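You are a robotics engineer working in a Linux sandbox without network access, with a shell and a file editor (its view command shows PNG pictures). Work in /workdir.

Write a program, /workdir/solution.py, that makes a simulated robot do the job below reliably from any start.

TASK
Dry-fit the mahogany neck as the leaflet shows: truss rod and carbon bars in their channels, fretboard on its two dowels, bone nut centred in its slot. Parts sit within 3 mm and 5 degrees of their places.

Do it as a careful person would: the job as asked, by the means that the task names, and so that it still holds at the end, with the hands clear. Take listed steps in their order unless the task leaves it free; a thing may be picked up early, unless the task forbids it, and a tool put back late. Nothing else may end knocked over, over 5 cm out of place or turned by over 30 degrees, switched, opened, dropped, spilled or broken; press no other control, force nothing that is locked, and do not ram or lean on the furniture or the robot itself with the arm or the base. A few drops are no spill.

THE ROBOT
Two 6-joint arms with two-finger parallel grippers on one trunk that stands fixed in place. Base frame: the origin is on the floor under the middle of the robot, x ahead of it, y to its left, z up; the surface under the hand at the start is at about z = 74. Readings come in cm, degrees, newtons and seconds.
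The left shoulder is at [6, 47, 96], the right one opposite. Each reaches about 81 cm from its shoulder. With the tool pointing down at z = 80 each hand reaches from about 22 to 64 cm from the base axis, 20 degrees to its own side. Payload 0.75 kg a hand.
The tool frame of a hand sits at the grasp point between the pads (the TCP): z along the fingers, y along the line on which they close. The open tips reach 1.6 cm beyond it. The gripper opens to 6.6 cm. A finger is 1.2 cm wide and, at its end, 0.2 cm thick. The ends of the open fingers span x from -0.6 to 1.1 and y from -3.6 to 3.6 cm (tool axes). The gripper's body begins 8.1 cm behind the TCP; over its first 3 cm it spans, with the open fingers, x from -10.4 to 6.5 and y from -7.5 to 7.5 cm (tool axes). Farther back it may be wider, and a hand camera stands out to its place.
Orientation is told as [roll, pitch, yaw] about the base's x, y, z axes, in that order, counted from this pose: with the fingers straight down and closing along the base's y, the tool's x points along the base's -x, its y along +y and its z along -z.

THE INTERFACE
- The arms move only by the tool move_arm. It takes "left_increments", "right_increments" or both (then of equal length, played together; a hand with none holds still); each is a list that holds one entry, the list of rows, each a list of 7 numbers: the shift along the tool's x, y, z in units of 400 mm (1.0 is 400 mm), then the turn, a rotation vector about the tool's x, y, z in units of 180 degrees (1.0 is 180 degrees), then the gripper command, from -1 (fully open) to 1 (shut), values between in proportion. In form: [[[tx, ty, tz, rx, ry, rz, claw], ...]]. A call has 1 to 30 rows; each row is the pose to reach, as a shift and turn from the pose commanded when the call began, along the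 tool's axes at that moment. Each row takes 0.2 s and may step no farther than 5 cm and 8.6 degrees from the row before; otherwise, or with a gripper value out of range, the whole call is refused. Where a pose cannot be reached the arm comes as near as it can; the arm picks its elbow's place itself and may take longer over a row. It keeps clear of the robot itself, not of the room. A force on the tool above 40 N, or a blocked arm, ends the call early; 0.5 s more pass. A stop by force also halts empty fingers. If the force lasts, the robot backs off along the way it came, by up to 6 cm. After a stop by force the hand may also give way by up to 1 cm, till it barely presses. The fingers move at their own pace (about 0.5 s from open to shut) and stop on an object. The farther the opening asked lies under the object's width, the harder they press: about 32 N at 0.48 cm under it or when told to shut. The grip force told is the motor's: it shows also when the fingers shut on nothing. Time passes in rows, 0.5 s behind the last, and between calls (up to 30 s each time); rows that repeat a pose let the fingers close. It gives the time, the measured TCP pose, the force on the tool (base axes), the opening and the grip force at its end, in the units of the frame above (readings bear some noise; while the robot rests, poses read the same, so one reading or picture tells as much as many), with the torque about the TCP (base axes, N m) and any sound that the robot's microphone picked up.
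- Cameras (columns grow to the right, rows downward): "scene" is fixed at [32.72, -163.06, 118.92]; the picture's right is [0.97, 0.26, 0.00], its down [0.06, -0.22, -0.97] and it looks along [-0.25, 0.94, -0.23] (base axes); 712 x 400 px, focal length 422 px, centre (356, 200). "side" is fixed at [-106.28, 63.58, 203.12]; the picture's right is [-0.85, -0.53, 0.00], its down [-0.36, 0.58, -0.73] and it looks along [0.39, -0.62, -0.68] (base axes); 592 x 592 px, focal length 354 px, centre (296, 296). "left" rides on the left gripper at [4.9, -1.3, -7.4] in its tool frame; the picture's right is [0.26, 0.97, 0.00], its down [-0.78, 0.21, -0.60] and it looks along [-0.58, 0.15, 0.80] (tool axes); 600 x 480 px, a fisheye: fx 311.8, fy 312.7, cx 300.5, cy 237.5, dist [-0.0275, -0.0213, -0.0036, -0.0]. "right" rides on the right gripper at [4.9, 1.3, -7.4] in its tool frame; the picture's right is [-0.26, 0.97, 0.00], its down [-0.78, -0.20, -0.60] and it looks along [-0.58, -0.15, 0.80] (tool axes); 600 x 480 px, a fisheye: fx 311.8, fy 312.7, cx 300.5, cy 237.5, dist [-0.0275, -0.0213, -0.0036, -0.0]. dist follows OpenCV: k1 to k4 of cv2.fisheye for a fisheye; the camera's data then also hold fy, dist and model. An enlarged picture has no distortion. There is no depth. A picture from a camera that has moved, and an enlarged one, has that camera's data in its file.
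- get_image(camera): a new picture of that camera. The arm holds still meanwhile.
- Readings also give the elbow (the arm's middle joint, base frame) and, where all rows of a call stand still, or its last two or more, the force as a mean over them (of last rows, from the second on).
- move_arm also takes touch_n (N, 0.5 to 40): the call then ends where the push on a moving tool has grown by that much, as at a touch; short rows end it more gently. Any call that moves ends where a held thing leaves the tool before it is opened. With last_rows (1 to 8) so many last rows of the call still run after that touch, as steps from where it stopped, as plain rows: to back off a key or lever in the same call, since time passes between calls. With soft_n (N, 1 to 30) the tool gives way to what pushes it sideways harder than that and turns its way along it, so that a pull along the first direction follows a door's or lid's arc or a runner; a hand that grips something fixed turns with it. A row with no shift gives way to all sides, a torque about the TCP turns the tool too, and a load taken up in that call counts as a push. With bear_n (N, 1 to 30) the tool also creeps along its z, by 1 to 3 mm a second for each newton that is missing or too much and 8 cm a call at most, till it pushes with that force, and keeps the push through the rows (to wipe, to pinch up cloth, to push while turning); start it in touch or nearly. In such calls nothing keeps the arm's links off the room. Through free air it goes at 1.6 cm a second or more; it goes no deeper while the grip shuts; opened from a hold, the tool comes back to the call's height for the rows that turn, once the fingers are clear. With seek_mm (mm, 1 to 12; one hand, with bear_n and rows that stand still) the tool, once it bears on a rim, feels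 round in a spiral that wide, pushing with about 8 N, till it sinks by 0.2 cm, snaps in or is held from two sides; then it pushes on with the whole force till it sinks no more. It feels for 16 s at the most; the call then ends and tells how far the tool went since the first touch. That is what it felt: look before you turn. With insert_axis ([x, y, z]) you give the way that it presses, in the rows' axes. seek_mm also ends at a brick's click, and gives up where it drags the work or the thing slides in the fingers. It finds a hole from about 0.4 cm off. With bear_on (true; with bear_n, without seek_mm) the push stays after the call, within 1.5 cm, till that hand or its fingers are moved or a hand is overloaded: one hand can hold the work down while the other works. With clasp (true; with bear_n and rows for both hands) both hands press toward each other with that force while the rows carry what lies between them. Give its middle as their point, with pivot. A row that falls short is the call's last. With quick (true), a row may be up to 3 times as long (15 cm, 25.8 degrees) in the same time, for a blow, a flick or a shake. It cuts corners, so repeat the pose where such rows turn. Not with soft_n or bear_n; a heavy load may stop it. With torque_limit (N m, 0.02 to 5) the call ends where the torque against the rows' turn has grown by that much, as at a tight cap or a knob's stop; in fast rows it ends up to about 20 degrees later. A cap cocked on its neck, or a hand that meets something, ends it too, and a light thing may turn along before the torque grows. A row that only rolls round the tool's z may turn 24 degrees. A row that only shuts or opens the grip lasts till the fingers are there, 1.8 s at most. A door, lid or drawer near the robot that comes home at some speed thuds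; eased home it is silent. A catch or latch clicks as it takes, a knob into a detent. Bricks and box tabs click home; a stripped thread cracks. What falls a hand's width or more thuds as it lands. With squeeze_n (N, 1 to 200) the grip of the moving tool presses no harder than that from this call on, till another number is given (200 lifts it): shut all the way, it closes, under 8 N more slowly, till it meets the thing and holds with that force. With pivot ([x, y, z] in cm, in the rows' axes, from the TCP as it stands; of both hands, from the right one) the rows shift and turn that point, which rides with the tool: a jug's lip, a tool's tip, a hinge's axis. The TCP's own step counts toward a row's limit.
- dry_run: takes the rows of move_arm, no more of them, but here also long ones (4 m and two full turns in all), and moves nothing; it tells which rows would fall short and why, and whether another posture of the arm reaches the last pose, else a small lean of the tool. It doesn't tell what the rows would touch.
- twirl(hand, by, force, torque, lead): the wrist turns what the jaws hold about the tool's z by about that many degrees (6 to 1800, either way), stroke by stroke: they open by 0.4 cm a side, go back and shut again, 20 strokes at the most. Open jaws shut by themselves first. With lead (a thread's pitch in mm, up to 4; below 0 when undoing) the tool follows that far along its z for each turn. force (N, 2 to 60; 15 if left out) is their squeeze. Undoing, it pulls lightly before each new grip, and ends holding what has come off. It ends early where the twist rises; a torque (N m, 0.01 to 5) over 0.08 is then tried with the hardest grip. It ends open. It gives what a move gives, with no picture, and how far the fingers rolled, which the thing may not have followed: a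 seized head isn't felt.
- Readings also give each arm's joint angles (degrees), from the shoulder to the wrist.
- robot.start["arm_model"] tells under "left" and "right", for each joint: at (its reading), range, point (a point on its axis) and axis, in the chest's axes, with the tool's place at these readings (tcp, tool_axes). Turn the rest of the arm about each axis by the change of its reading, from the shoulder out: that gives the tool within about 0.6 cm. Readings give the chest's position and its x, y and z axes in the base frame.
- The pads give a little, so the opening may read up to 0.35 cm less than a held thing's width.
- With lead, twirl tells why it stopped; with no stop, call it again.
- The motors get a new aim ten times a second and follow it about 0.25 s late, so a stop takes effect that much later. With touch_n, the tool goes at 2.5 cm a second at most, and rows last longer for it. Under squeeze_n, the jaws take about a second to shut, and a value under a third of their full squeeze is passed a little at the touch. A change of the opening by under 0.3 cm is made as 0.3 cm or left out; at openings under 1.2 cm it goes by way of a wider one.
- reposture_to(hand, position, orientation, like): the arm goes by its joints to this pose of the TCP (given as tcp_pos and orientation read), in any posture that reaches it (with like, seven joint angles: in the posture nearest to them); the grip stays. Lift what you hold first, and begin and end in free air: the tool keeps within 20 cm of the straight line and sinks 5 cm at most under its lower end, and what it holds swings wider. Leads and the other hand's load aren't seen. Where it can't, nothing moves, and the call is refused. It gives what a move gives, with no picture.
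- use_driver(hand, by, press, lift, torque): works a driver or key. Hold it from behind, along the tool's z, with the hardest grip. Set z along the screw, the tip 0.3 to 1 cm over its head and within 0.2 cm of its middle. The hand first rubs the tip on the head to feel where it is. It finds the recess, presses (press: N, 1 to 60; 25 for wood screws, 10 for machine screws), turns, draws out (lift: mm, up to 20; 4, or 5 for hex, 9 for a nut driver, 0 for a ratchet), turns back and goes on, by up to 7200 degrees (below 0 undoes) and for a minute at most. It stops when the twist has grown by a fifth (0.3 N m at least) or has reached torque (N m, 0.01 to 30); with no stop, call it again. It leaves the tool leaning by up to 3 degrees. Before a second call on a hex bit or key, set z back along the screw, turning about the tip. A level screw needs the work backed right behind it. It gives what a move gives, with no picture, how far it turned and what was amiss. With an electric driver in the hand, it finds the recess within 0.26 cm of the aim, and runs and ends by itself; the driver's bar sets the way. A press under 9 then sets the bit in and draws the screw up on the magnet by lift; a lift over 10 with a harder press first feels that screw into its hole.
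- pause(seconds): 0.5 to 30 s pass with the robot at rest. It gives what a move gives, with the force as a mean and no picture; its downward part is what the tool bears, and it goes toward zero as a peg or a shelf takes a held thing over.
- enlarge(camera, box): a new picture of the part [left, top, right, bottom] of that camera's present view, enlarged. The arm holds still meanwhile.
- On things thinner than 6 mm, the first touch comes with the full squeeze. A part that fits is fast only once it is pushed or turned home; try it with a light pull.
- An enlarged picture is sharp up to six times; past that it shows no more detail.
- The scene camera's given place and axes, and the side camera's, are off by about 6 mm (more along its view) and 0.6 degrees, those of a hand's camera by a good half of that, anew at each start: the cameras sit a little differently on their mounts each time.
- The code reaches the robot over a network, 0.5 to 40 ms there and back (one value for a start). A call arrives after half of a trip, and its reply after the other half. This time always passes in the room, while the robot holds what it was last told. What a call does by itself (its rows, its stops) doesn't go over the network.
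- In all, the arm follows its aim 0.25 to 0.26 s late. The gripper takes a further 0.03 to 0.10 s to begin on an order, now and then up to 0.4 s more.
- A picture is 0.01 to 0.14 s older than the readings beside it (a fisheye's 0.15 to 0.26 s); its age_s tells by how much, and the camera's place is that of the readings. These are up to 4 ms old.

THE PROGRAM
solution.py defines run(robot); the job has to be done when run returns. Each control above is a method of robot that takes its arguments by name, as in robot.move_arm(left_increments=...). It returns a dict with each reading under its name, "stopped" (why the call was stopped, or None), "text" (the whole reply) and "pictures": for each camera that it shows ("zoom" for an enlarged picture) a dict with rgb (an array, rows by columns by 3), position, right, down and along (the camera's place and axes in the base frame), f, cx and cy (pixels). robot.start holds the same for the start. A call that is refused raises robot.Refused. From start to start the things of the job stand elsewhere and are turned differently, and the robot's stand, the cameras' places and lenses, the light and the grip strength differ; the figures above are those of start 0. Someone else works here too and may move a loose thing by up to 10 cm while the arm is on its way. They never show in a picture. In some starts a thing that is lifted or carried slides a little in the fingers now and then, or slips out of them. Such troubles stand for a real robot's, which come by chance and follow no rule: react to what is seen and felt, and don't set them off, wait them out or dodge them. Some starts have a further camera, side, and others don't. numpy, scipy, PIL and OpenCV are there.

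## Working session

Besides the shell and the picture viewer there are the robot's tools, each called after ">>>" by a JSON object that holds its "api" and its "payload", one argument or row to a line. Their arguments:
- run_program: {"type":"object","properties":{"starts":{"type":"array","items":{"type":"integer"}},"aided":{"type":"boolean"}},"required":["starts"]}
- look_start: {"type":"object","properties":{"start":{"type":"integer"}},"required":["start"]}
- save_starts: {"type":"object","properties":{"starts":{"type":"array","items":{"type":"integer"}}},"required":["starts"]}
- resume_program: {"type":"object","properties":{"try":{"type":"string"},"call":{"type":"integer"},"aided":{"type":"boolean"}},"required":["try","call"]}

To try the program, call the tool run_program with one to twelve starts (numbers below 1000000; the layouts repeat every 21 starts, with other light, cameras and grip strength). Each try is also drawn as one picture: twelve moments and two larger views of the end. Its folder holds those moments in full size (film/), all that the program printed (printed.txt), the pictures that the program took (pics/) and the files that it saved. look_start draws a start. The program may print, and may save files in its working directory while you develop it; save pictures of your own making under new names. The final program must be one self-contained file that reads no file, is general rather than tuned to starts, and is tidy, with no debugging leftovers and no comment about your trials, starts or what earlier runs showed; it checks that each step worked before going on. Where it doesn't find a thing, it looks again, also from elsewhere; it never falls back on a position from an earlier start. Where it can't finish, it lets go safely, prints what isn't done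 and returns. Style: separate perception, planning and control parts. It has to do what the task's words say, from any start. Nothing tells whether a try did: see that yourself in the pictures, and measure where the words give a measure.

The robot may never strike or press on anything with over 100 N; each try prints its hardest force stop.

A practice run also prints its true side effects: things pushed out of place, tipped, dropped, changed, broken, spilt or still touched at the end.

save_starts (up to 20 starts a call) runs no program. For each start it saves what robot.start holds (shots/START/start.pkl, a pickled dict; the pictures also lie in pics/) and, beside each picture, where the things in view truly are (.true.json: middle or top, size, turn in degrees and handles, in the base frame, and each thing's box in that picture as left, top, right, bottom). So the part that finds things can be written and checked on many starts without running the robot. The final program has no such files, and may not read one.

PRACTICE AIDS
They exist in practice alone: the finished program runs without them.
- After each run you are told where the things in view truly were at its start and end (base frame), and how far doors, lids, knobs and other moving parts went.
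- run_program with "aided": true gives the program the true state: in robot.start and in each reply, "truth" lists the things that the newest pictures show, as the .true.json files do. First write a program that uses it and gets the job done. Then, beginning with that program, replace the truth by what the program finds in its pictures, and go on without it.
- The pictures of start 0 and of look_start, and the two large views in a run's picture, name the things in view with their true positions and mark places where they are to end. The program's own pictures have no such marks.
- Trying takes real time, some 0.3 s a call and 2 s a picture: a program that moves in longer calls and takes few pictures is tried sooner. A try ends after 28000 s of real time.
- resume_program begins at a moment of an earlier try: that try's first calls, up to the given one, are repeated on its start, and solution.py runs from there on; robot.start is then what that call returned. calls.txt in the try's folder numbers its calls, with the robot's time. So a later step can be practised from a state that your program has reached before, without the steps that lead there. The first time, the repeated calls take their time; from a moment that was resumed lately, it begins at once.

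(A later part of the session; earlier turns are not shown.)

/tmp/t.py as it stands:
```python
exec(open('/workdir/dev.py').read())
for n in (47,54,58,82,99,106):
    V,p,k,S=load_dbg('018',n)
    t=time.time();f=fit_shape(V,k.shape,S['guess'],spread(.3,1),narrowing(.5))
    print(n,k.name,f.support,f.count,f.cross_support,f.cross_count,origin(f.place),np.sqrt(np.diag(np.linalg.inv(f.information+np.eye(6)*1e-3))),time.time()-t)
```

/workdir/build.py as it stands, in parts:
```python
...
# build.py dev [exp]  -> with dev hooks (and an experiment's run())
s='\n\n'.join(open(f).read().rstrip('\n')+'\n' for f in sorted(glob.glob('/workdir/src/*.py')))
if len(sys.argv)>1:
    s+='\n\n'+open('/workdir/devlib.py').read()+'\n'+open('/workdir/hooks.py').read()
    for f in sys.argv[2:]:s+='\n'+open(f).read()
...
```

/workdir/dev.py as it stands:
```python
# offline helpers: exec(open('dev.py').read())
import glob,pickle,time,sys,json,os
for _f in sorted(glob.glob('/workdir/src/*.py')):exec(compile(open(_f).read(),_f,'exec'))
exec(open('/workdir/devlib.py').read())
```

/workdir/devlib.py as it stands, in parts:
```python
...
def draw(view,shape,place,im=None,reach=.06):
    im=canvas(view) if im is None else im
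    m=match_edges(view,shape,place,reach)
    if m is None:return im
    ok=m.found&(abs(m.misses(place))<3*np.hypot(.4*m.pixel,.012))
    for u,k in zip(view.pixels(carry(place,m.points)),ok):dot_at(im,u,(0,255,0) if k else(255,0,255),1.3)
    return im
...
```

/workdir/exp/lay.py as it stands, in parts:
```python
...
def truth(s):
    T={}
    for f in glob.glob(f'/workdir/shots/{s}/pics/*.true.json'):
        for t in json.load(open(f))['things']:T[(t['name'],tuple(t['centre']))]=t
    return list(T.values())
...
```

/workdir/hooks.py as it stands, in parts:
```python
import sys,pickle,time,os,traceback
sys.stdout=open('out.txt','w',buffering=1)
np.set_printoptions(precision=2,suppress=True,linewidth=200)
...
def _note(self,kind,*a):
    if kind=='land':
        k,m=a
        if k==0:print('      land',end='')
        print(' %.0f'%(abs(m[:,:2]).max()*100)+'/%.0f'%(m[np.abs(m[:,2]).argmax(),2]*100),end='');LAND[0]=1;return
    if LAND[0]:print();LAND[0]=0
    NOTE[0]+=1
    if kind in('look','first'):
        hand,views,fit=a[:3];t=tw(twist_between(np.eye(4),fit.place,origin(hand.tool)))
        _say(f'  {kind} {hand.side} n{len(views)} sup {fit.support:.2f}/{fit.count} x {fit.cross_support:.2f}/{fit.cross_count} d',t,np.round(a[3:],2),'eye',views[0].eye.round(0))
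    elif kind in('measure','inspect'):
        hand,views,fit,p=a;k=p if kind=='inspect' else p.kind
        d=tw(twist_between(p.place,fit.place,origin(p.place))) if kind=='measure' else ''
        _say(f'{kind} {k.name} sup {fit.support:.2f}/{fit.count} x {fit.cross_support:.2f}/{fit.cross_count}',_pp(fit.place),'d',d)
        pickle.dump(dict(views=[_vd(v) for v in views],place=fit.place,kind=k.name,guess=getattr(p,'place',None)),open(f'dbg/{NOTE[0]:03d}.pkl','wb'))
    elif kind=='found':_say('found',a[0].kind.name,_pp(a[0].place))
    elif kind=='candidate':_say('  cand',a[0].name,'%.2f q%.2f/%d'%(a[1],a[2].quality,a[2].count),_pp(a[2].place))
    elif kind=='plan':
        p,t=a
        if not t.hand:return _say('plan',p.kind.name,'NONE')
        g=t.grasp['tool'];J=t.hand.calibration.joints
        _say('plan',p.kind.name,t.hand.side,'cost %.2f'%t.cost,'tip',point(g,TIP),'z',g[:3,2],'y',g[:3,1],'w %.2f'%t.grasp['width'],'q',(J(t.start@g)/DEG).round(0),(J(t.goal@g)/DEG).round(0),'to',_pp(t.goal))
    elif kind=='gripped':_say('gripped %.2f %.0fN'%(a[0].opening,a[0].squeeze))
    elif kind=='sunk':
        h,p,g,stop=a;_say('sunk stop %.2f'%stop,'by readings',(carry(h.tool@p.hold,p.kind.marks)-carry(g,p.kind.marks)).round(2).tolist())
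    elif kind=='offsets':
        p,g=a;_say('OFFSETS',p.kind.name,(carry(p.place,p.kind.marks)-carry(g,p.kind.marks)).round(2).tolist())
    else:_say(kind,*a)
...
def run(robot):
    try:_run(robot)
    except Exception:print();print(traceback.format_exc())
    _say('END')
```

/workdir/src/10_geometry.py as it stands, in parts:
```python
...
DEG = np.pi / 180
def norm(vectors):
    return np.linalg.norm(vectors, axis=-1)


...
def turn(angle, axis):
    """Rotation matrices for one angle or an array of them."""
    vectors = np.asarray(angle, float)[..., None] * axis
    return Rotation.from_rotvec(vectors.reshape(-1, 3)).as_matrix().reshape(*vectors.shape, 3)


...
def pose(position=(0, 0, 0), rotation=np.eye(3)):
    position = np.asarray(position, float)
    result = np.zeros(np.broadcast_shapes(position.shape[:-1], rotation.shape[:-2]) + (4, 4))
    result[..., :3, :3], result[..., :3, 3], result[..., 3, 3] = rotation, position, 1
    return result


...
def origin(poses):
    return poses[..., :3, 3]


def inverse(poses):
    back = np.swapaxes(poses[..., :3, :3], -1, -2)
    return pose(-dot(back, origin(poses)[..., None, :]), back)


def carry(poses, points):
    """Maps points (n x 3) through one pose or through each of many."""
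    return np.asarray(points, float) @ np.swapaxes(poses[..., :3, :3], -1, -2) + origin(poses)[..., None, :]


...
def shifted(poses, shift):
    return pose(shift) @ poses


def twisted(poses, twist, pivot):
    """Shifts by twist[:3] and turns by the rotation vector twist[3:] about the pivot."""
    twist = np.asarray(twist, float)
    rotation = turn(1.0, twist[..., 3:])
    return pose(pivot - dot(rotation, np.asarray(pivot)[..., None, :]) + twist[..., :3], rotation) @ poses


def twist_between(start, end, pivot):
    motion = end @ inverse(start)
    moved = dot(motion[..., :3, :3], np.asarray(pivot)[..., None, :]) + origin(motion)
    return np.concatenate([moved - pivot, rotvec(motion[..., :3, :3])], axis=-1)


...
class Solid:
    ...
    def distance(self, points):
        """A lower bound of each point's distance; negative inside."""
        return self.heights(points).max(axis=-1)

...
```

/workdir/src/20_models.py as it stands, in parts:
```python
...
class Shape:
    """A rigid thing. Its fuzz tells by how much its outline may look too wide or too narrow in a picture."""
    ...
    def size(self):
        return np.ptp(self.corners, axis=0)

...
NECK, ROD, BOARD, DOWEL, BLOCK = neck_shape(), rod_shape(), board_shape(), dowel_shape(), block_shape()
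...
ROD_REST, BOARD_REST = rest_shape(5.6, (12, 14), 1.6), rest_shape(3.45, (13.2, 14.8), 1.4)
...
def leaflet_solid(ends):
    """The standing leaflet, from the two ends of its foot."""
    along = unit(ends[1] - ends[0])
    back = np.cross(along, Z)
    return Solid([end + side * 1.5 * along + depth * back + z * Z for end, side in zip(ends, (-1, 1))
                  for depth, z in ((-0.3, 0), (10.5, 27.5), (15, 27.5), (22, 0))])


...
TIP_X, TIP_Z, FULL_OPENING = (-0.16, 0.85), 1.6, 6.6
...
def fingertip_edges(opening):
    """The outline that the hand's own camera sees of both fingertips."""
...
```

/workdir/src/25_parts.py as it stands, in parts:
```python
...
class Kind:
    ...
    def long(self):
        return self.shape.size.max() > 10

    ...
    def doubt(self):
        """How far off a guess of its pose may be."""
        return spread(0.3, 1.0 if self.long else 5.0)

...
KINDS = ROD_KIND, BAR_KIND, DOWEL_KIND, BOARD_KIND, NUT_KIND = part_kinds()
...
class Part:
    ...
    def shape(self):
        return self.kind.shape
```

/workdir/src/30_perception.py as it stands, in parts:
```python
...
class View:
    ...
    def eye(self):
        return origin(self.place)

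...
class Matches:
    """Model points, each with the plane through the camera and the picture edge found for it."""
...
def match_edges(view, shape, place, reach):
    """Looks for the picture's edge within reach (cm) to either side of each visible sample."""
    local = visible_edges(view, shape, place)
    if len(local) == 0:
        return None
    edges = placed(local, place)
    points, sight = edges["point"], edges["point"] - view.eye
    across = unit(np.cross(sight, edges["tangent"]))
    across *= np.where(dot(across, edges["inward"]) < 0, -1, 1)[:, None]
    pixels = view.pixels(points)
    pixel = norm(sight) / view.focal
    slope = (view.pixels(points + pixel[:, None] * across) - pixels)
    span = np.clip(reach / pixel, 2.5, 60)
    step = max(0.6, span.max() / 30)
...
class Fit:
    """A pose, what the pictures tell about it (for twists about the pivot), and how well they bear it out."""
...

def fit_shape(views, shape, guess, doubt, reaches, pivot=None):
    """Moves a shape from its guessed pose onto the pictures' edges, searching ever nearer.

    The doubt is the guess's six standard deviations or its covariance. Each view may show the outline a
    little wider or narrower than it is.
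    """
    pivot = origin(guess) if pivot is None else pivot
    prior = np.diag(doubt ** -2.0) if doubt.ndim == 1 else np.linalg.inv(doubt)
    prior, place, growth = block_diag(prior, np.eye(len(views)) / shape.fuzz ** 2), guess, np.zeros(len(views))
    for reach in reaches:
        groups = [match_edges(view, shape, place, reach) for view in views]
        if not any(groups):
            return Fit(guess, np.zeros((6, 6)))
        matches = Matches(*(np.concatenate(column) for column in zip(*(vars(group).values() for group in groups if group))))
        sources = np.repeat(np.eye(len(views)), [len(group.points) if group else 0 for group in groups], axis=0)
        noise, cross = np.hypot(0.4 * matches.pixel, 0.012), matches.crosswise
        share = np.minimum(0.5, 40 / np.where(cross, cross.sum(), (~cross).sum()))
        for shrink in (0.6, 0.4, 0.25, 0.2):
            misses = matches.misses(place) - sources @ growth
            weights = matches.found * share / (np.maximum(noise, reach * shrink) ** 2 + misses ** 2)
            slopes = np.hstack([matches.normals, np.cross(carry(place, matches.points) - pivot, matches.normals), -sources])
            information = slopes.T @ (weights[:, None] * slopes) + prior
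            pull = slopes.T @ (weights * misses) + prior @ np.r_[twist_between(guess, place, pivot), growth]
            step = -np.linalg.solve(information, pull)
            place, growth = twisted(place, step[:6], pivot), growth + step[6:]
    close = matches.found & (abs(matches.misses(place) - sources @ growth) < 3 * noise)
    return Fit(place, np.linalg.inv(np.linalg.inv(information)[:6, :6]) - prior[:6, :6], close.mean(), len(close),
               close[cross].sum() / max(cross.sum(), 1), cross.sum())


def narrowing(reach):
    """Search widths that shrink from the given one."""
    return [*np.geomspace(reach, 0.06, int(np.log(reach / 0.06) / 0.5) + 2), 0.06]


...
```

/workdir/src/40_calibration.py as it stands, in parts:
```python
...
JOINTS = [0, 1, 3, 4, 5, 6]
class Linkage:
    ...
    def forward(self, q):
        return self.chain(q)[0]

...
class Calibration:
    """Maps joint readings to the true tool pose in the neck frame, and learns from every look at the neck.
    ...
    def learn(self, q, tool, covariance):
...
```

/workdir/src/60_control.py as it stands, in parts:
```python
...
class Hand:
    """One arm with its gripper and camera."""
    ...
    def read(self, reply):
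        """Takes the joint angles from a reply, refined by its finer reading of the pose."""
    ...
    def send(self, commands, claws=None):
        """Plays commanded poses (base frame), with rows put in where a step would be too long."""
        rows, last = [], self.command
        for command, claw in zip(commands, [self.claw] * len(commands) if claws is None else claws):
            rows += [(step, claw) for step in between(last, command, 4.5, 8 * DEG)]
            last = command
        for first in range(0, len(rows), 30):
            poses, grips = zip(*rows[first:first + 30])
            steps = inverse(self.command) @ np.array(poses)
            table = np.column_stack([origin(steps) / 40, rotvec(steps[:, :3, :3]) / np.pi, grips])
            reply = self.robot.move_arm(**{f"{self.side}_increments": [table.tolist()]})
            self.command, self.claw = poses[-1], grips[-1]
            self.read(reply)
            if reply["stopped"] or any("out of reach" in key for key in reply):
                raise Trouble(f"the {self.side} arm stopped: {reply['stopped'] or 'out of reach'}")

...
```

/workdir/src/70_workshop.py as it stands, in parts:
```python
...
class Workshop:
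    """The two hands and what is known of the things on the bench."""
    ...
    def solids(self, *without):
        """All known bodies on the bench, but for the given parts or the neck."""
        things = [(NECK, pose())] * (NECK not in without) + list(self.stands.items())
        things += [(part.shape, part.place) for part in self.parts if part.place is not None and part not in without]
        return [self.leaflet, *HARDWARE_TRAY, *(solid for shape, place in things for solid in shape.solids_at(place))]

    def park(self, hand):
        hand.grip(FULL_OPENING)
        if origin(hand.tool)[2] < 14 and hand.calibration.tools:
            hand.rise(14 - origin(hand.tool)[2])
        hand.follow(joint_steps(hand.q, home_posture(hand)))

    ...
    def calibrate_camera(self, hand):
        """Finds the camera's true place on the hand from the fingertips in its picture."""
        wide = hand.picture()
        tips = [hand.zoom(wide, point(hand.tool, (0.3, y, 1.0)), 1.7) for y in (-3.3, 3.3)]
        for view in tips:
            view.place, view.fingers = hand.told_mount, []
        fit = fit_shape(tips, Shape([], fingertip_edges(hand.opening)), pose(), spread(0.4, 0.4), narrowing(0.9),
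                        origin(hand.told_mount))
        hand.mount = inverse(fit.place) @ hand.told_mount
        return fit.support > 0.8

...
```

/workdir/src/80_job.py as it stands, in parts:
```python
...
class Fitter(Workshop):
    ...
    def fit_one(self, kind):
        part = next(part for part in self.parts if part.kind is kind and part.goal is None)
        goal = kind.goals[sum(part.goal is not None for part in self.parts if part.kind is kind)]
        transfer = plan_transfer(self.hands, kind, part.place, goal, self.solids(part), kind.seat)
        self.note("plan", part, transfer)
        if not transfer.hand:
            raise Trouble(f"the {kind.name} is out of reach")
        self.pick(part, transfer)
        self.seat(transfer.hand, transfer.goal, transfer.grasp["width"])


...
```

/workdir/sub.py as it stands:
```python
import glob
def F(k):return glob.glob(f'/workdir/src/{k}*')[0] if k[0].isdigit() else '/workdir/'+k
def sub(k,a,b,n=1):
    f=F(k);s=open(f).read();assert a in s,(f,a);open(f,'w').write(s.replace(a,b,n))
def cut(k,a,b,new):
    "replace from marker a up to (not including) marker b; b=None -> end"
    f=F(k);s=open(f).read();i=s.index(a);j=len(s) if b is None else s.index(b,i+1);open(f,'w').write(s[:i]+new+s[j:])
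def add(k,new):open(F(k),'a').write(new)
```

```bash
cd /workdir; for s in 0 5 13 21 26 34; do echo == $s; grep -E "found|plan" runs/019_start$s/out.txt | cut -c1-170; tail -4 runs/019_start$s/out.txt | cut -c1-200; done; tail -25 runs/019_start0/out.txt | cut -c1-200
```

```text
== 0
[ 22  203s] found fretboard (10.36 -7.99 1.68) y1.3 p0.2 r0.3
[ 24  245s] found truss rod (-10.95 -13.48 1.85) y1.1 p-0.0 r-0.1
[ 26  269s] found carbon bar (-15.14 -13.52 1.68) y1.2 p-0.1 r0.1
[ 28  285s] found carbon bar (-19.34 -13.59 1.65) y1.2 p-0.2 r0.3
[ 33  343s] found nut (-6.97 32.23 0.55) y-1.2 p-0.0 r-4.4
[ 38  355s] found dowel (-19.60 15.22 0.96) y79.9 p-0.2 r-0.6
[ 43  368s] found dowel (-20.73 17.91 1.02) y42.2 p-0.8 r0.1
[ 44  368s] plan truss rod right cost 0.32 tip [ 0.    0.   -0.02] z [ 0.  0. -1.] y [1. 0. 0.] w 0.60 q [ 25.  29. 108.   2.  43. 115.] [ 23.  44.  76.   2.  60. 113.] t
                                      ~~~~~~~~~~~~~~~~~~~~~~~~~~~~~~~~~^~~~~~~~~~~
TypeError: can't multiply sequence by non-int of type 'numpy.bool'

[ 44  371s] END
== 5
[ 22  201s] found fretboard (11.46 -6.52 1.65) y-0.1 p0.1 r0.4
[ 24  244s] found truss rod (-8.11 -6.26 1.88) y-2.7 p0.0 r0.0
[ 26  266s] found carbon bar (-12.30 -6.00 1.70) y-2.6 p0.1 r-0.2
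[ 28  282s] found carbon bar (-16.49 -5.82 1.68) y-2.6 p0.1 r0.2
[ 33  344s] found nut (-10.33 4.65 1.46) y173.5 p-26.1 r0.6
[ 38  359s] found dowel (-5.41 21.17 0.88) y79.2 p-0.6 r1.1
[ 43  371s] found dowel (-21.05 33.40 0.95) y14.8 p-0.2 r-0.3
[ 44  372s] plan truss rod right cost 0.43 tip [ 0.    0.   -0.02] z [ 0.  0. -1.] y [1. 0. 0.] w 0.60 q [ 29.  45.  76.  -0.  60. 118.] [ 22.  56.  53.   0.  73. 108.] t
                                      ~~~~~~~~~~~~~~~~~~~~~~~~~~~~~~~~~^~~~~~~~~~~
TypeError: can't multiply sequence by non-int of type 'numpy.bool'

[ 44  375s] END
== 13
[ 22  203s] found fretboard (11.72 -5.20 1.68) y0.3 p0.1 r0.5
[ 24  246s] found truss rod (-9.52 -7.63 1.88) y0.1 p0.1 r0.1
[ 26  266s] found carbon bar (-13.73 -7.55 1.77) y0.1 p0.2 r-0.1
[ 28  284s] found carbon bar (-17.94 -7.57 1.77) y0.1 p0.3 r-0.1
[ 33  337s] found nut (6.96 0.58 0.84) y26.8 p0.6 r-1.3
[ 38  352s] found dowel (-8.63 16.05 0.89) y5.0 p-0.1 r-0.3
[ 43  365s] found dowel (-6.91 -0.89 0.88) y65.5 p-0.3 r-0.5
[ 44  365s] plan truss rod right cost 0.30 tip [ 0.    0.   -0.02] z [ 0.  0. -1.] y [-1.  0.  0.] w 0.60 q [ 51.  35.  98.  -2.  50. -37.] [ 41.  40.  84.  -2.  57. -47.
                                      ~~~~~~~~~~~~~~~~~~~~~~~~~~~~~~~~~^~~~~~~~~~~
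TypeError: can't multiply sequence by non-int of type 'numpy.bool'

[ 44  367s] END
== 21
[ 22  212s] found fretboard (10.35 -8.03 1.69) y1.2 p0.1 r0.5
[ 24  251s] found truss rod (-10.96 -13.32 1.86) y1.1 p0.2 r0.1
[ 26  268s] found carbon bar (-19.37 -13.63 1.66) y1.0 p0.2 r0.1
[ 29  285s] found carbon bar None
[ 34  335s] found nut (-6.99 32.23 0.56) y-1.1 p-0.1 r-4.1
[ 39  348s] found dowel (-19.60 15.27 0.98) y80.9 p0.0 r-0.2
[ 44  361s] found dowel (-20.70 17.92 0.97) y42.9 p-0.7 r-0.0
[ 45  361s] plan carbon bar right cost 0.53 tip [ 0.    0.   -0.04] z [ 0.  0. -1.] y [-1.  0.  0.] w 0.50 q [ 32.  21. 125.   3.  34. -59.] [ 25.  49.  67.   3.  64. -65
                                      ~~~~~~~~~~~~~~~~~~~~~~~~~~~~~~~~~^~~~~~~~~~~
TypeError: can't multiply sequence by non-int of type 'numpy.bool'

[ 45  365s] END
== 26
[ 22  185s] found fretboard (11.47 -6.52 1.66) y-0.1 p0.1 r0.3
[ 24  225s] found truss rod (-8.11 -6.25 1.87) y-2.7 p-0.0 r-0.0
[ 26  245s] found carbon bar (-12.30 -6.00 1.68) y-2.6 p0.1 r-0.2
[ 28  267s] found carbon bar (-16.52 -5.82 1.67) y-2.5 p0.2 r0.0
[ 33  326s] found nut (-10.32 4.66 1.47) y173.5 p-26.1 r0.8
[ 38  339s] found dowel (-5.41 21.18 0.88) y7.7 p-1.0 r-0.5
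[ 43  350s] found dowel (-21.08 33.47 1.10) y25.1 p0.2 r0.1
[ 44  350s] plan carbon bar right cost 0.74 tip [ 0.   -2.   -0.04] z [ 0.  0. -1.] y [1. 0. 0.] w 0.50 q [ 30.  38.  92.   0.  52. 119.] [ 21.  58.  48.   0.  75. 107.] 
                                      ~~~~~~~~~~~~~~~~~~~~~~~~~~~~~~~~~^~~~~~~~~~~
TypeError: can't multiply sequence by non-int of type 'numpy.bool'

[ 44  354s] END
== 34
[ 22  211s] found fretboard (11.72 -5.20 1.64) y0.3 p0.2 r0.6
[ 24  253s] found truss rod (-9.52 -7.63 1.91) y0.1 p0.1 r0.2
[ 26  274s] found carbon bar (-17.92 -7.59 1.68) y0.3 p0.0 r-0.1
[ 28  291s] found carbon bar (-13.71 -7.58 1.71) y0.2 p0.1 r-0.2
[ 33  346s] found nut (7.00 0.53 0.79) y25.7 p-0.9 r-0.0
[ 38  362s] found dowel (-8.62 16.04 0.86) y4.0 p-0.2 r-0.4
[ 43  375s] found dowel (-6.91 -0.92 0.89) y61.9 p-0.4 r-0.5
[ 44  375s] plan carbon bar right cost 0.47 tip [ 0.    0.   -0.04] z [ 0.  0. -1.] y [-1.  0.  0.] w 0.50 q [ 61.  29. 110.  -2.  43. -27.] [ 41.  44.  77.  -2.  61. -47
                                      ~~~~~~~~~~~~~~~~~~~~~~~~~~~~~~~~~^~~~~~~~~~~
TypeError: can't multiply sequence by non-int of type 'numpy.bool'

[ 44  377s] END
[ 37  355s] inspect dowel sup 1.00/62 x 1.00/30 (-19.60 15.22 0.96) y79.9 p-0.2 r-0.6 d 
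[ 38  355s] found dowel (-19.60 15.22 0.96) y79.9 p-0.2 r-0.6
[ 39  357s]   cand dowel 1.37 q0.97/78 (-20.67 17.87 0.76) y40.5 p-0.8 r-0.6
[ 40  364s]   look left n2 sup 0.74/216 x 1.00/13 d [-0.01  0.01 -0.09 -0.02 -0.09 -0.03] [0.2] eye [-37.  21.  22.]
[ 41  367s]   look left n2 sup 0.83/220 x 0.85/20 d [ 0.07  0.03 -0.06  0.05 -0.1  -0.08] [0.19] eye [-23.  34.  23.]
[ 42  368s] inspect dowel sup 1.00/56 x 1.00/24 (-20.73 17.91 1.02) y42.2 p-0.8 r0.1 d 
[ 43  368s] found dowel (-20.73 17.91 1.02) y42.2 p-0.8 r0.1
[ 44  368s] plan truss rod right cost 0.32 tip [ 0.    0.   -0.02] z [ 0.  0. -1.] y [1. 0. 0.] w 0.60 q [ 25.  29. 108.   2.  43. 115.] [ 23.  44.  76.   2.  60. 113.] to (0.00 -10.50 2.65) y-0.0 p0.

Traceback (most recent call last):
  File "solution.py", line 1805, in run
    try:_run(robot)
        ~~~~^^^^^^^
  File "solution.py", line 1815, in _run
    F.pick(part,T);hand=T.hand;goal=T.goal;marks=F.marks(hand,kind,goal);slack=np.array(kind.slack)
    ~~~~~~^^^^^^^^
  File "solution.py", line 1609, in pick
    self.measure(hand, part, marks, [(0.06, 0.06, 0.04), (0.1, 0.2, 0.1), (0.1, 0.2, 0.1)], kind.doubt, origin(part.place))
    ~~~~~~~~~~~~^^^^^^^^^^^^^^^^^^^^^^^^^^^^^^^^^^^^^^^^^^^^^^^^^^^^^^^^^^^^^^^^^^^^^^^^^^^^^^^^^^^^^^^^^^^^^^^^^^^^^^^^^^^
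  File "solution.py", line 1574, in measure
    views = self.look(worker, spots + [(point(worker.tool, TIP), 3.5)] * kind.long)
                                      ~~~~~~~~~~~~~~~~~~~~~~~~~~~~~~~~~^~~~~~~~~~~
TypeError: can't multiply sequence by non-int of type 'numpy.bool'

[ 44  371s] END
```

```bash
cd /workdir; sed -n 1,34p runs/019_start21/out.txt | cut -c1-150; cat exp/lay.py; python3 -c "
import pickle;s=pickle.load(open('shots/0/start.pkl','rb'));print(s.keys());print({k:(v if k!='rgb' else v.shape) for k,v in s['pictures']['left'].items()})"; ls shots | wc -l
```

```text
[  1   12s]   first right n1 sup 0.98/345 x 0.82/11 d [ 54.9  -18.97  71.6    1.78   1.9   -1.38] [] eye [ 34. -23. 104.]
[  2   19s]   first right n1 sup 0.99/1135 x 0.98/90 d [-0.09 -0.35  0.    0.09 -0.07  0.16] [] eye [ -5. -24.  30.]
[  3   25s]   look right n3 sup 0.97/1238 x 0.97/69 d [-0.05  0.05 -0.02 -0.11 -0.26 -0.02] [0.56] eye [ -2. -27.  27.]
[  4   31s]   look right n3 sup 0.89/429 x 0.78/41 d [ 0.18 -0.35 -0.11  0.22  0.28  0.28] [0.85] eye [-22. -35.  26.]
[  5   37s]   look right n3 sup 0.91/539 x 0.88/17 d [0.14 0.21 0.01 0.33 0.28 0.07] [0.47] eye [-25.  -8.  25.]
[  6   41s]   look right n3 sup 0.98/621 x 0.88/16 d [ 0.05  0.03  0.07  0.24  0.29 -0.01] [0.26] eye [ -4. -18.  25.]
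[  7   46s]   look right n3 sup 0.98/560 x 0.98/60 d [ 0.26  0.07 -0.06 -0.14  0.1   0.02] [0.29] eye [-9.  7. 27.]
[  8   53s]   look right n3 sup 0.91/974 x 0.91/11 d [ 0.    0.11 -0.03  0.19 -0.05 -0.02] [0.29] eye [ 8. -2. 27.]
[  9   61s]   look right n3 sup 0.92/817 x 0.86/69 d [-0.14 -0.    0.27 -0.24 -0.6  -0.01] [0.21] eye [  5. -34.  25.]
[ 10   67s]   look right n3 sup 0.96/869 x 0.89/19 d [-0.08 -0.11 -0.03  0.27 -0.22  0.04] [0.21] eye [  1. -16.  25.]
[ 11   81s]   first left n1 sup 0.99/237 x 1.00/27 d [ 56.76 -12.37  71.54  -0.54   2.43   2.08] [] eye [ 34.   6. 103.]
[ 12   90s]   first left n1 sup 0.98/654 x 1.00/140 d [-0.28  0.05 -0.04 -0.08  0.36 -0.29] [] eye [-5. 18. 30.]
[ 13   96s]   look left n3 sup 1.00/483 x 1.00/98 d [-0.04 -0.17 -0.    0.18 -0.14 -0.  ] [0.6] eye [-3. 24. 27.]
[ 14  105s]   look left n3 sup 0.81/498 x 0.87/78 d [ 0.2  -0.08  0.19  0.09 -0.05  0.39] [1.06] eye [-30.  36.  22.]
[ 15  111s]   look left n3 sup 0.92/353 x 1.00/37 d [ 0.23  0.27 -0.   -0.06 -0.04 -0.14] [0.35] eye [-25.   8.  25.]
[ 16  116s]   look left n3 sup 0.99/156 x 1.00/24 d [ 0.08  0.06  0.08  0.    0.23 -0.08] [0.24] eye [-10.  18.  27.]
[ 17  121s]   look left n3 sup 1.00/696 x 0.97/33 d [ 0.    0.15  0.12 -0.15  0.05 -0.07] [0.25] eye [-15.   4.  25.]
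[ 18  125s]   look left n3 sup 0.93/903 x 0.99/90 d [-0.04  0.02  0.01 -0.04 -0.16 -0.01] [0.21] eye [-6.  7. 22.]
[ 19  130s]   look left n3 sup 0.80/495 x 0.81/102 d [-0.07 -0.05  0.2   0.31 -0.35 -0.02] [0.23] eye [ 5. 34. 25.]
[ 20  136s]   look left n3 sup 0.96/494 x 1.00/108 d [-0.04  0.04 -0.03 -0.12 -0.16  0.03] [0.18] eye [-6. 19. 22.]
[ 21  212s]   cand fretboard 1.53 q0.83/2880 (10.35 -8.03 1.69) y1.2 p0.1 r0.5
[ 22  212s] found fretboard (10.35 -8.03 1.69) y1.2 p0.1 r0.5
[ 23  251s]   cand truss rod 1.90 q0.85/791 (-10.96 -13.32 1.86) y1.1 p0.2 r0.1
[ 24  251s] found truss rod (-10.96 -13.32 1.86) y1.1 p0.2 r0.1
[ 25  268s]   cand carbon bar 1.56 q0.75/713 (-19.37 -13.63 1.66) y1.0 p0.2 r0.1
[ 26  268s] found carbon bar (-19.37 -13.63 1.66) y1.0 p0.2 r0.1
[ 27  285s]   cand carbon bar 1.40 q0.56/858 (-15.16 -13.55 1.68) y1.1 p0.2 r0.1
[ 28  285s]   cand carbon bar 0.87 q0.33/805 (-15.07 -18.31 1.67) y1.0 p0.3 r0.1
[ 29  285s] found carbon bar None
[ 30  312s]   cand nut 1.62 q0.74/102 (-7.07 32.16 0.93) y-1.0 p-1.5 r6.3
[ 31  331s]   look left n2 sup 0.86/328 x 0.96/49 d [ 0.02 -0.04 -0.08 -0.02  0.05 -0.1 ] [0.22] eye [-23.  35.  23.]
[ 32  335s]   look left n2 sup 0.93/304 x 0.94/33 d [ 0.04 -0.04 -0.13 -0.25  0.24 -0.01] [0.23] eye [-9. 48. 22.]
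[ 33  335s] inspect nut sup 0.96/113 x 0.95/41 (-6.99 32.23 0.56) y-1.1 p-0.1 r-4.1 d 
[ 34  335s] found nut (-6.99 32.23 0.56) y-1.1 p-0.1 r-4.1
import json,glob,numpy as np
def truth(s):
    T={}
    for f in glob.glob(f'/workdir/shots/{s}/pics/*.true.json'):
        for t in json.load(open(f))['things']:T[(t['name'],tuple(t['centre']))]=t
    return list(T.values())
if __name__=='__main__':
  for s in range(21):
    T=truth(s);o=f'{s:2d} '
    for n,k in(('mahogany neck','N'),('blue truss rod','rod'),('carbon bar','bar'),('dotted fretboard','FB'),('black dowel','dw'),('bone top nut','nut'),('dowel block','blk')):
        for t in T:
            if t['name']==n:
                c=t['centre'];o+=f"{k}({c[0]:.0f},{c[1]:.0f}"+(f",y{t['yaw']:.0f}" if k in('rod','FB','nut') else '')+(f",t{t['tilt']}" if t['tilt'] else '')+') '
    print(o)
dict_keys(['stopped', 'text', 't', 'left_tcp_pos', 'left_orientation', 'left_ft_force', 'left_torque', 'left_grip_width', 'left_grasp_force', 'left_joint angles', 'left_elbow', 'right_tcp_pos', 'right_orientation', 'right_ft_force', 'right_torque', 'right_grip_width', 'right_grasp_force', 'right_joint angles', 'right_elbow', 'chest position', 'chest axes', 'pictures', 'arm_model'])
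{'position': array([ 30.26,   2.22, 106.67]), 'right': array([-0.2496,  0.9681,  0.0231]), 'down': array([0.786 , 0.1885, 0.5888]), 'along': array([ 0.5658,  0.1652, -0.8079]), 'f': 311.8, 'cx': 300.5, 'cy': 237.5, 'fy': 312.7, 'dist': array([-0.0275, -0.0213, -0.0036, -0.    ]), 'model': 'fisheye', 'age_s': 0.219, 'rgb': (480, 600, 3)}
21
```

```bash
cd /workdir; cat > /tmp/p2.py <<'EOF'
import sys;sys.path.insert(0,'/workdir')
from sub import *
cut('30','def fit_shape','def narrowing','''def fit_shape(views, shape, guess, doubt, reaches, pivot=None):
    """Moves a shape from its guessed pose onto the pictures' edges, searching ever nearer.

    The doubt is the guess's six standard deviations or its covariance. Each view may have its own small
    errors: a shift, which grows with the distance from the neck, and an outline too wide or too narrow.
    """
    pivot = origin(guess) if pivot is None else pivot
    prior = np.diag(doubt ** -2.0) if doubt.ndim == 1 else np.linalg.inv(doubt)
    leeway = shape.fuzz * np.r_[[0.3 + abs(guess[0, 3]) / 10] * 3, 1]
    prior = block_diag(prior, np.diag(np.tile(leeway ** -2, len(views))))
    place, errors = guess, np.zeros((len(views), 4))
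    for reach in reaches:
        groups = [match_edges(view, shape, shifted(place, error[:3]), reach) for view, error in zip(views, errors)]
        matches = Matches(*(np.concatenate(column) for column in zip(*(vars(group).values() for group in groups))))
        if len(matches.points) == 0:
            return Fit(guess, np.zeros((6, 6)))
        by_error = block_diag(*(np.column_stack([group.normals, -np.ones(len(group.normals))]) for group in groups))
        noise, cross = np.hypot(0.4 * matches.pixel, 0.012), matches.crosswise
        share = np.minimum(0.5, 40 / np.where(cross, cross.sum(), (~cross).sum()))
        for shrink in (0.6, 0.4, 0.25, 0.2):
            misses = matches.misses(place) + by_error @ errors.ravel()
            weights = matches.found * share / (np.maximum(noise, reach * shrink) ** 2 + misses ** 2)
            slopes = np.hstack([matches.normals, np.cross(carry(place, matches.points) - pivot, matches.normals), by_error])
            information = slopes.T @ (weights[:, None] * slopes) + prior
            pull = slopes.T @ (weights * misses) + prior @ np.r_[twist_between(guess, place, pivot), errors.ravel()]
            step = -np.linalg.solve(information, pull)
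            place, errors = twisted(place, step[:6], pivot), errors + step[6:].reshape(-1, 4)
    close = matches.found & (abs(matches.misses(place) + by_error @ errors.ravel()) < 3 * noise)
    return Fit(place, np.linalg.inv(np.linalg.inv(information)[:6, :6]) - prior[:6, :6], close.mean(), len(close),
               close[cross].sum() / max(cross.sum(), 1), cross.sum())


''')
sub('30','''    if len(local) == 0:
        return None
''','''    if len(local) == 0:
        return Matches(*np.zeros((3, 0, 3)), np.zeros(0), *np.zeros((2, 0), bool))
''')
sub('devlib.py',"if m is None:return im","if not len(m.points):return im")
sub('70','Shape([], fingertip_edges(hand.opening))','Shape([], fingertip_edges(hand.opening), fuzz=0.001)')
sub('25','return self.shape.size.max() > 10','return bool(self.shape.size.max() > 10)')
EOF
python3 /tmp/p2.py; python3 /tmp/t.py
cat > mock.py <<'EOF'
# offline logic test: python3 mock.py START [exp file]   (ideal arms, truth instead of fits, no contact)
import sys,os,glob,pickle,json,time
ST=int(sys.argv[1]);D=f'/tmp/mock/x_start{ST}';os.makedirs(D,exist_ok=True);os.chdir(D)
for _f in sorted(glob.glob('/workdir/src/*.py')):exec(compile(open(_f).read(),_f,'exec'))
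exec(open('/workdir/devlib.py').read())
exec(compile(open('/workdir/hooks.py').read().replace("sys.stdout=open('out.txt','w',buffering=1)","").replace('pickle.dump(','(lambda *a:0)('),'hooks.py','exec'))
for _f in sys.argv[2:]:
    if _f.endswith('.py'):exec(compile(open('/workdir/'+_f).read(),_f,'exec'))
LAY=json.load(open('/workdir/exp/layouts.json'))[str(ST%21)]
NK=pose((*LAY['neck'],74));BACK=inverse(NK)
class Refused(Exception):pass
class Robot:
    Refused=Refused
    def __init__(s):
        s.start=pickle.load(open(f'/workdir/shots/{ST%21}/start.pkl','rb'));s.calls=0;s.t=0;s.pics=0
        s.H={k:Hand(s,k) for k in('left','right')};s.cmd={k:h.command for k,h in s.H.items()};s.w={k:6.6 for k in s.H};s.held={}
        s.things=[[k,np.array(p)] for k in KINDS for p in LAY[k.name]]
    def tool(s,k):return BACK@s.cmd[k]
    def reply(s):
        r=dict(stopped=None)
        for k,h in s.H.items():
            q=h.linkage.inverse(s.cmd[k]);a=np.zeros(7);a[JOINTS]=q/DEG*h.linkage.signs;c=h.linkage.forward(q)
            r|={k+'_joint angles':a,k+'_tcp_pos':origin(c),k+'_orientation':Rotation.from_matrix(c[:3,:3]@np.diag([-1.,1,-1])).as_euler('xyz',degrees=True),k+'_grip_width':s.w[k],k+'_grasp_force':30.*(k in s.held),k+'_ft_force':[0,0,0]}
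            if norm(origin(c)-origin(s.cmd[k]))>.3:r['out of reach']=1
        return r
    def move_arm(s,**kw):
        s.calls+=1
        for k in s.H:
            if k+'_increments' not in kw:continue
            rows=np.array(kw[k+'_increments'][0]);s.t+=len(rows)*.2+.5;r=rows[-1];assert len(rows)<=30
            s.cmd[k]=s.cmd[k]@pose(r[:3]*40,turn(1.,r[3:6]*np.pi));w=3.3*(1-r[6]);T=s.tool(k)
            if k in s.held:
                th,hold,wd=s.held[k];th[1]=T@hold
                if w>wd:
                    del s.held[k]
                    for g in th[0].goals:
                        if norm(origin(g)-origin(th[1]))<1.5:th[1]=min((g@y for y in th[0].symmetries),key=lambda p:norm(twist_between(p,th[1],origin(p))))
            elif w<s.w[k]:
                for th in s.things:
                    pts=carry(inverse(th[1])@T,[(x,y,z) for x in np.linspace(*TIP_X,5) for y in np.arange(-3.3,3.3,.05) for z in(1.55,1.3)])
                    ins=th[0].shape.solids[0].distance(pts)<0
                    if ins.any():
                        y=carry(inverse(T)@th[1],pts[ins])[:,1];wd=np.ptp(y)+.05
                        if wd>w and abs(y).max()<s.w[k]/2+.05:
                            th[1]=shifted(th[1],-T[:3,1]*(y.max()+y.min())/2);s.held[k]=th,inverse(T)@th[1],wd-.1
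            s.w[k]=s.held[k][2] if k in s.held else w
        return s.reply()
    def reposture_to(s,hand,position,orientation,**kw):
        s.cmd[hand]=pose(position,Rotation.from_euler('xyz',orientation,degrees=True).as_matrix()@np.diag([-1.,1,-1]));return s.reply()
    def pic(s,k,zoom):
        s.pics+=1;c=s.cmd[k]@s.H[k].told_mount;p=dict(s.start['pictures'][k],position=origin(c),right=c[:3,0],down=c[:3,1],along=c[:3,2]);return p
    def get_image(s,camera):return dict(pictures={camera:s.pic(camera,0)})
    def enlarge(s,camera,box):return dict(pictures=dict(zoom=s.pic(camera,1)))
Hand.PLAY=Hand.PLAY*0
R=Robot()
def fit_shape(views,shape,guess,doubt,reaches,pivot=None):
    if shape is NECK:return Fit(pose(),np.eye(6)*1e5,1,500,1,50)
    c=[p@y for k,p in R.things if k.shape is shape for y in k.symmetries]
    p=min(c,key=lambda p:norm(twist_between(guess,p,origin(guess))*[1,1,1,3,3,3]));ok=float(norm(origin(p)-origin(guess))<2.5)
    return Fit(p if ok else guess,np.eye(6)*1e4,ok,300,ok,20)
def search_neck(view,guess,*a):return guess
def _stock(self,*a,**k):
    for h in self.hands:
        if not h.calibration.tools:
            h.bias*=0;h.calibration=Calibration(h.linkage,BACK);h.calibration.learn(h.q,BACK@h.linkage.forward(h.q),np.eye(6)*1e-6);self.park(h)
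    self.leaflet=leaflet_solid(np.array(LAY['leaflet']))
    self.stands={BLOCK:np.array(LAY['block']),ROD_REST:np.array(LAY['rod rest']),BOARD_REST:np.array(LAY['board rest'])}
    for k in KINDS:
        free=[p for kk,p in R.things if kk is k and not any(q.goal is not None and norm(origin(q.goal)-origin(p))<.5 for q in self.parts)]
        for part,p in zip([q for q in self.parts if q.kind is k and q.goal is None],free):part.place=p
Workshop.take_stock=_stock
if 'quiet' in sys.argv:
    _n0=_note
    def _note(self,kind,*a):
        if kind not in('look','land','measure','offsets','sunk','gripped','found'):_n0(self,kind,*a)
    Workshop.note=_note;Hand.note=_note
run(R)
print('MOCK',ST,'calls',R.calls,'pics',R.pics,'t %.0f'%R.t,'seated',[int(any(norm(origin(g)-origin(p))<.01 for g in k.goals)) for k,p in R.things])
EOF
python3 - <<'EOF'
import sys;sys.path.insert(0,'/workdir/exp')
from lay import *
for s in range(21):
    T=truth(s);n=[t['name'] for t in T]
    print(s,[k for k,c in(('mahogany neck',1),('blue truss rod',1),('carbon bar',2),('dotted fretboard',1),('black dowel',2),('bone top nut',1),('dowel block',1),('rod rest',1),('neck leaflet',1)) if n.count(k)!=c],[(t['name'],t['centre'],t['yaw'],t['tilt'],t['foot_top_z']) for t in T if t['name'] in('neck leaflet',) or t['tilt'] or t['name']=='bone top nut'])
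EOF
```

```text
47 truss rod 0.9594594594594594 296 0.9090909090909091 11 [-10.914 -13.375   1.822] [0.026 0.061 0.156 0.009 0.033 0.001] 0.47049760818481445
54 truss rod 0.9767441860465116 172 0.5 8 [ -0.039 -10.28    3.954] [0.016 0.071 0.109 0.012 0.065 0.001] 0.1606123447418213
58 truss rod 0.9565217391304348 161 0.5 8 [  0.044 -10.157   3.616] [0.019 0.072 0.113 0.012 0.065 0.002] 0.32360148429870605
82 truss rod 0.9865771812080537 149 1.0 4 [  0.028 -10.356   3.415] [0.02  0.111 0.219 0.018 0.073 0.002] 0.30222058296203613
99 carbon bar 0.993485342019544 307 1.0 17 [-15.185 -13.574   1.597] [0.033 0.083 0.183 0.009 0.046 0.001] 0.5652608871459961
106 carbon bar 0.9282051282051282 195 1.0 12 [ 1.185 -8.666  3.668] [0.016 0.106 0.169 0.017 0.05  0.002] 0.3357083797454834
0 ['neck leaflet'] [('bone top nut', [46.0, 16.7, 74.6], 89.0, 0, [74.0, 75.2])]
1 ['neck leaflet'] [('bone top nut', [60.1, 15.7, 74.6], -104.0, 0, [74.0, 75.2])]
2 ['neck leaflet'] [('bone top nut', [41.6, -19.4, 74.6], 109.0, 0, [74.0, 75.2])]Traceback (most recent call last):
  File "<stdin>", line 5, in <module>
KeyError: 'tilt'
```

```bash
cd /workdir; cat > exp/mklay.py <<'EOF'
exec(open('/workdir/dev.py').read());sys.path.insert(0,'/workdir/exp')
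from lay import truth
out={}
for s in range(21):
    T=truth(s);G=lambda n:[t for t in T if t['name']==n]
    nk=np.array(G('mahogany neck')[0]['centre']);O=np.array([nk[0],nk[1],74]);L=dict(neck=[nk[0],nk[1]])
    def P(t,z=None,dy=90):
        c=np.array(t['centre'])-O
        if z is not None:c[2]=z
        return pose(c,turn((t['yaw']+dy)*DEG,Z))
    miss=[]
    for k,n in zip(KINDS,('blue truss rod','carbon bar','black dowel','dotted fretboard','bone top nut')):
        ps=[]
        for t in G(n):
            p=P(t,{'truss rod':1.85,'carbon bar':1.7,'fretboard':1.7}.get(k.name))
            if t.get('tilt'):
                print('   tilt',s,t)
                if k is NUT_KIND:p=p@pose(rotation=turn(t['tilt']*DEG*{5:1,14:1,18:1}.get(s,1),X))
            ps.append(p)
        while len(ps)<len(k.goals):miss.append(n);ps.append(pose((-9,10+4*len(ps),.9 if k is DOWEL_KIND else .6)))
        L[k.name]=[p.tolist() for p in ps]
    L['block']=(P(G('dowel block')[0]) if G('dowel block') else pose((-13.5,24.4,1))).tolist();L['rod rest']=P(G('rod rest')[0],0).tolist();L['board rest']=P(G('dotted fretboard')[0],0).tolist()
    lf=G('neck leaflet');L['leaflet']=[[18,-17,0],[18,25,0]]
    print(s,miss,nk[:2],[(t['centre']-O,t['yaw']) for t in lf],'nut',origin(np.array(L['nut'][0])),G('bone top nut')[0]['yaw']+90 if G('bone top nut') else '','dw',origin(np.array(L['dowel']))[:,:2].ravel(),'fb',origin(np.array(L['fretboard'][0]))[:2])
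    out[s]=L
json.dump(out,open('/workdir/exp/layouts.json','w'))
EOF
python3 exp/mklay.py
```

```text
0 [] [ 53.  -15.4] [] nut [-7.  32.1  0.6] 179.0 dw [-19.5  15.2 -20.6  17.8] fb [10.4 -8. ]
1 [] [53.   4.6] [] nut [ 7.1 11.1  0.6] -14.0 dw [-21.7  22.3 -23.2   1.2] fb [11.9  1.9]
2 [] [ 58.  -15.4] [] nut [-16.4  -4.    0.6] 199.0 dw [ -8.2  26.4 -12.1  21.4] fb [ 9.8 -8.5]
3 [] [ 48.  -20.4] [] nut [-18.7  33.3   0.6] 139.0 dw [ 5.9 18.7 -6.6 22.6] fb [ 12.4 -10.8]
4 [] [ 58.  -10.4] [] nut [-21.7  28.2   0.6] 187.0 dw [-22.5  12.1 -13.9  14.6] fb [15.1 -9.2]
   tilt 5 {'name': 'bone top nut', 'centre': [47.7, -10.7, 75.5], 'size': [4.3, 0.5, 1.2], 'yaw': -96.0, 'tilt': 26, 'foot_top_z': [74.0, 76.9], 'box': [140, 151, 154, 157]}
5 [] [ 58.  -15.4] [] nut [-10.3   4.7   1.5] -6.0 dw [-21.   33.4  -5.4  21.1] fb [11.5 -6.5]
6 [] [53.   4.6] [] nut [9.  6.7 2.6] 36.0 dw [ -7.6  15.4 -20.1  14.8] fb [11.1 -6.6]
7 [] [ 63.  -15.4] [] nut [-15.6  32.3   0.6] 114.0 dw [-15.4  17.9 -14.8  -6.3] fb [ 11.9 -13.2]
8 [] [ 53.  -15.4] [] nut [-21.4  32.1   0.6] 24.0 dw [ 5.9 11.2 -8.2 16.6] fb [13.  -1.2]
9 [] [ 53.  -15.4] [] nut [-15.9  10.    0.6] 9.0 dw [-20.5  29.9 -19.5  26. ] fb [12.4 -0.3]
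10 [] [ 48.  -15.4] [] nut [-19.4  20.7   0.6] 193.0 dw [-12.   31.8  -6.2   7.5] fb [12.1 -4.7]
11 [] [ 48.  -20.4] [] nut [-21.1  10.6   0.6] -2.0 dw [-11.8  34.7  -9.7  20.8] fb [ 11.9 -11.7]
12 [] [ 48.  -15.4] [] nut [-20.3  -3.5   0.6] -64.0 dw [ -9.6  18.5 -11.6  -1.5] fb [11.3 -8.7]
13 [] [43.  -5.4] [] nut [7.1 0.6 0.6] 206.0 dw [-8.6 16.  -6.9 -0.9] fb [11.7 -5.2]
   tilt 14 {'name': 'bone top nut', 'centre': [26.6, -13.0, 75.5], 'size': [4.3, 0.5, 1.2], 'yaw': 79.0, 'tilt': 27, 'foot_top_z': [74.0, 77.0], 'box': [135, -3, 175, 24]}
14 [] [ 48.  -15.4] [] nut [-21.4   2.4   1.5] 169.0 dw [-13.3  32.6 -18.8  17.9] fb [ 13.4 -10.4]
15 [] [ 53.  -20.4] [] nut [-16.9  -3.1   0.6] 27.0 dw [ -9.   30.5 -22.6  16.4] fb [ 13.4 -11.4]
16 [] [ 58.  -20.4] [] nut [-8.1 24.3  0.6] 189.0 dw [-22.3  18.5 -22.1  21.6] fb [10.1  1.1]
17 ['black dowel'] [ 58.  -15.4] [] nut [-19.9  14.8   0.6] -67.0 dw [-9.2 34.4 -9.  14. ] fb [10.7 -3.2]
   tilt 18 {'name': 'bone top nut', 'centre': [60.7, -12.9, 75.5], 'size': [4.3, 0.5, 1.2], 'yaw': 82.0, 'tilt': 28, 'foot_top_z': [74.0, 77.1]}
18 [] [ 53.  -15.4] [] nut [7.7 2.5 1.5] 172.0 dw [ -7.6  27.3 -23.   23.2] fb [ 10.8 -13.4]
19 [] [ 53.  -10.4] [] nut [-17.8  18.9   0.6] 106.0 dw [ -7.9  -5.  -22.    1. ] fb [11.9 -6.8]
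20 [] [ 48.  -20.4] [] nut [-13.1  34.3   0.6] 260.0 dw [ -7.5  31.1 -21.8  26.3] fb [13.9 -2.9]
```

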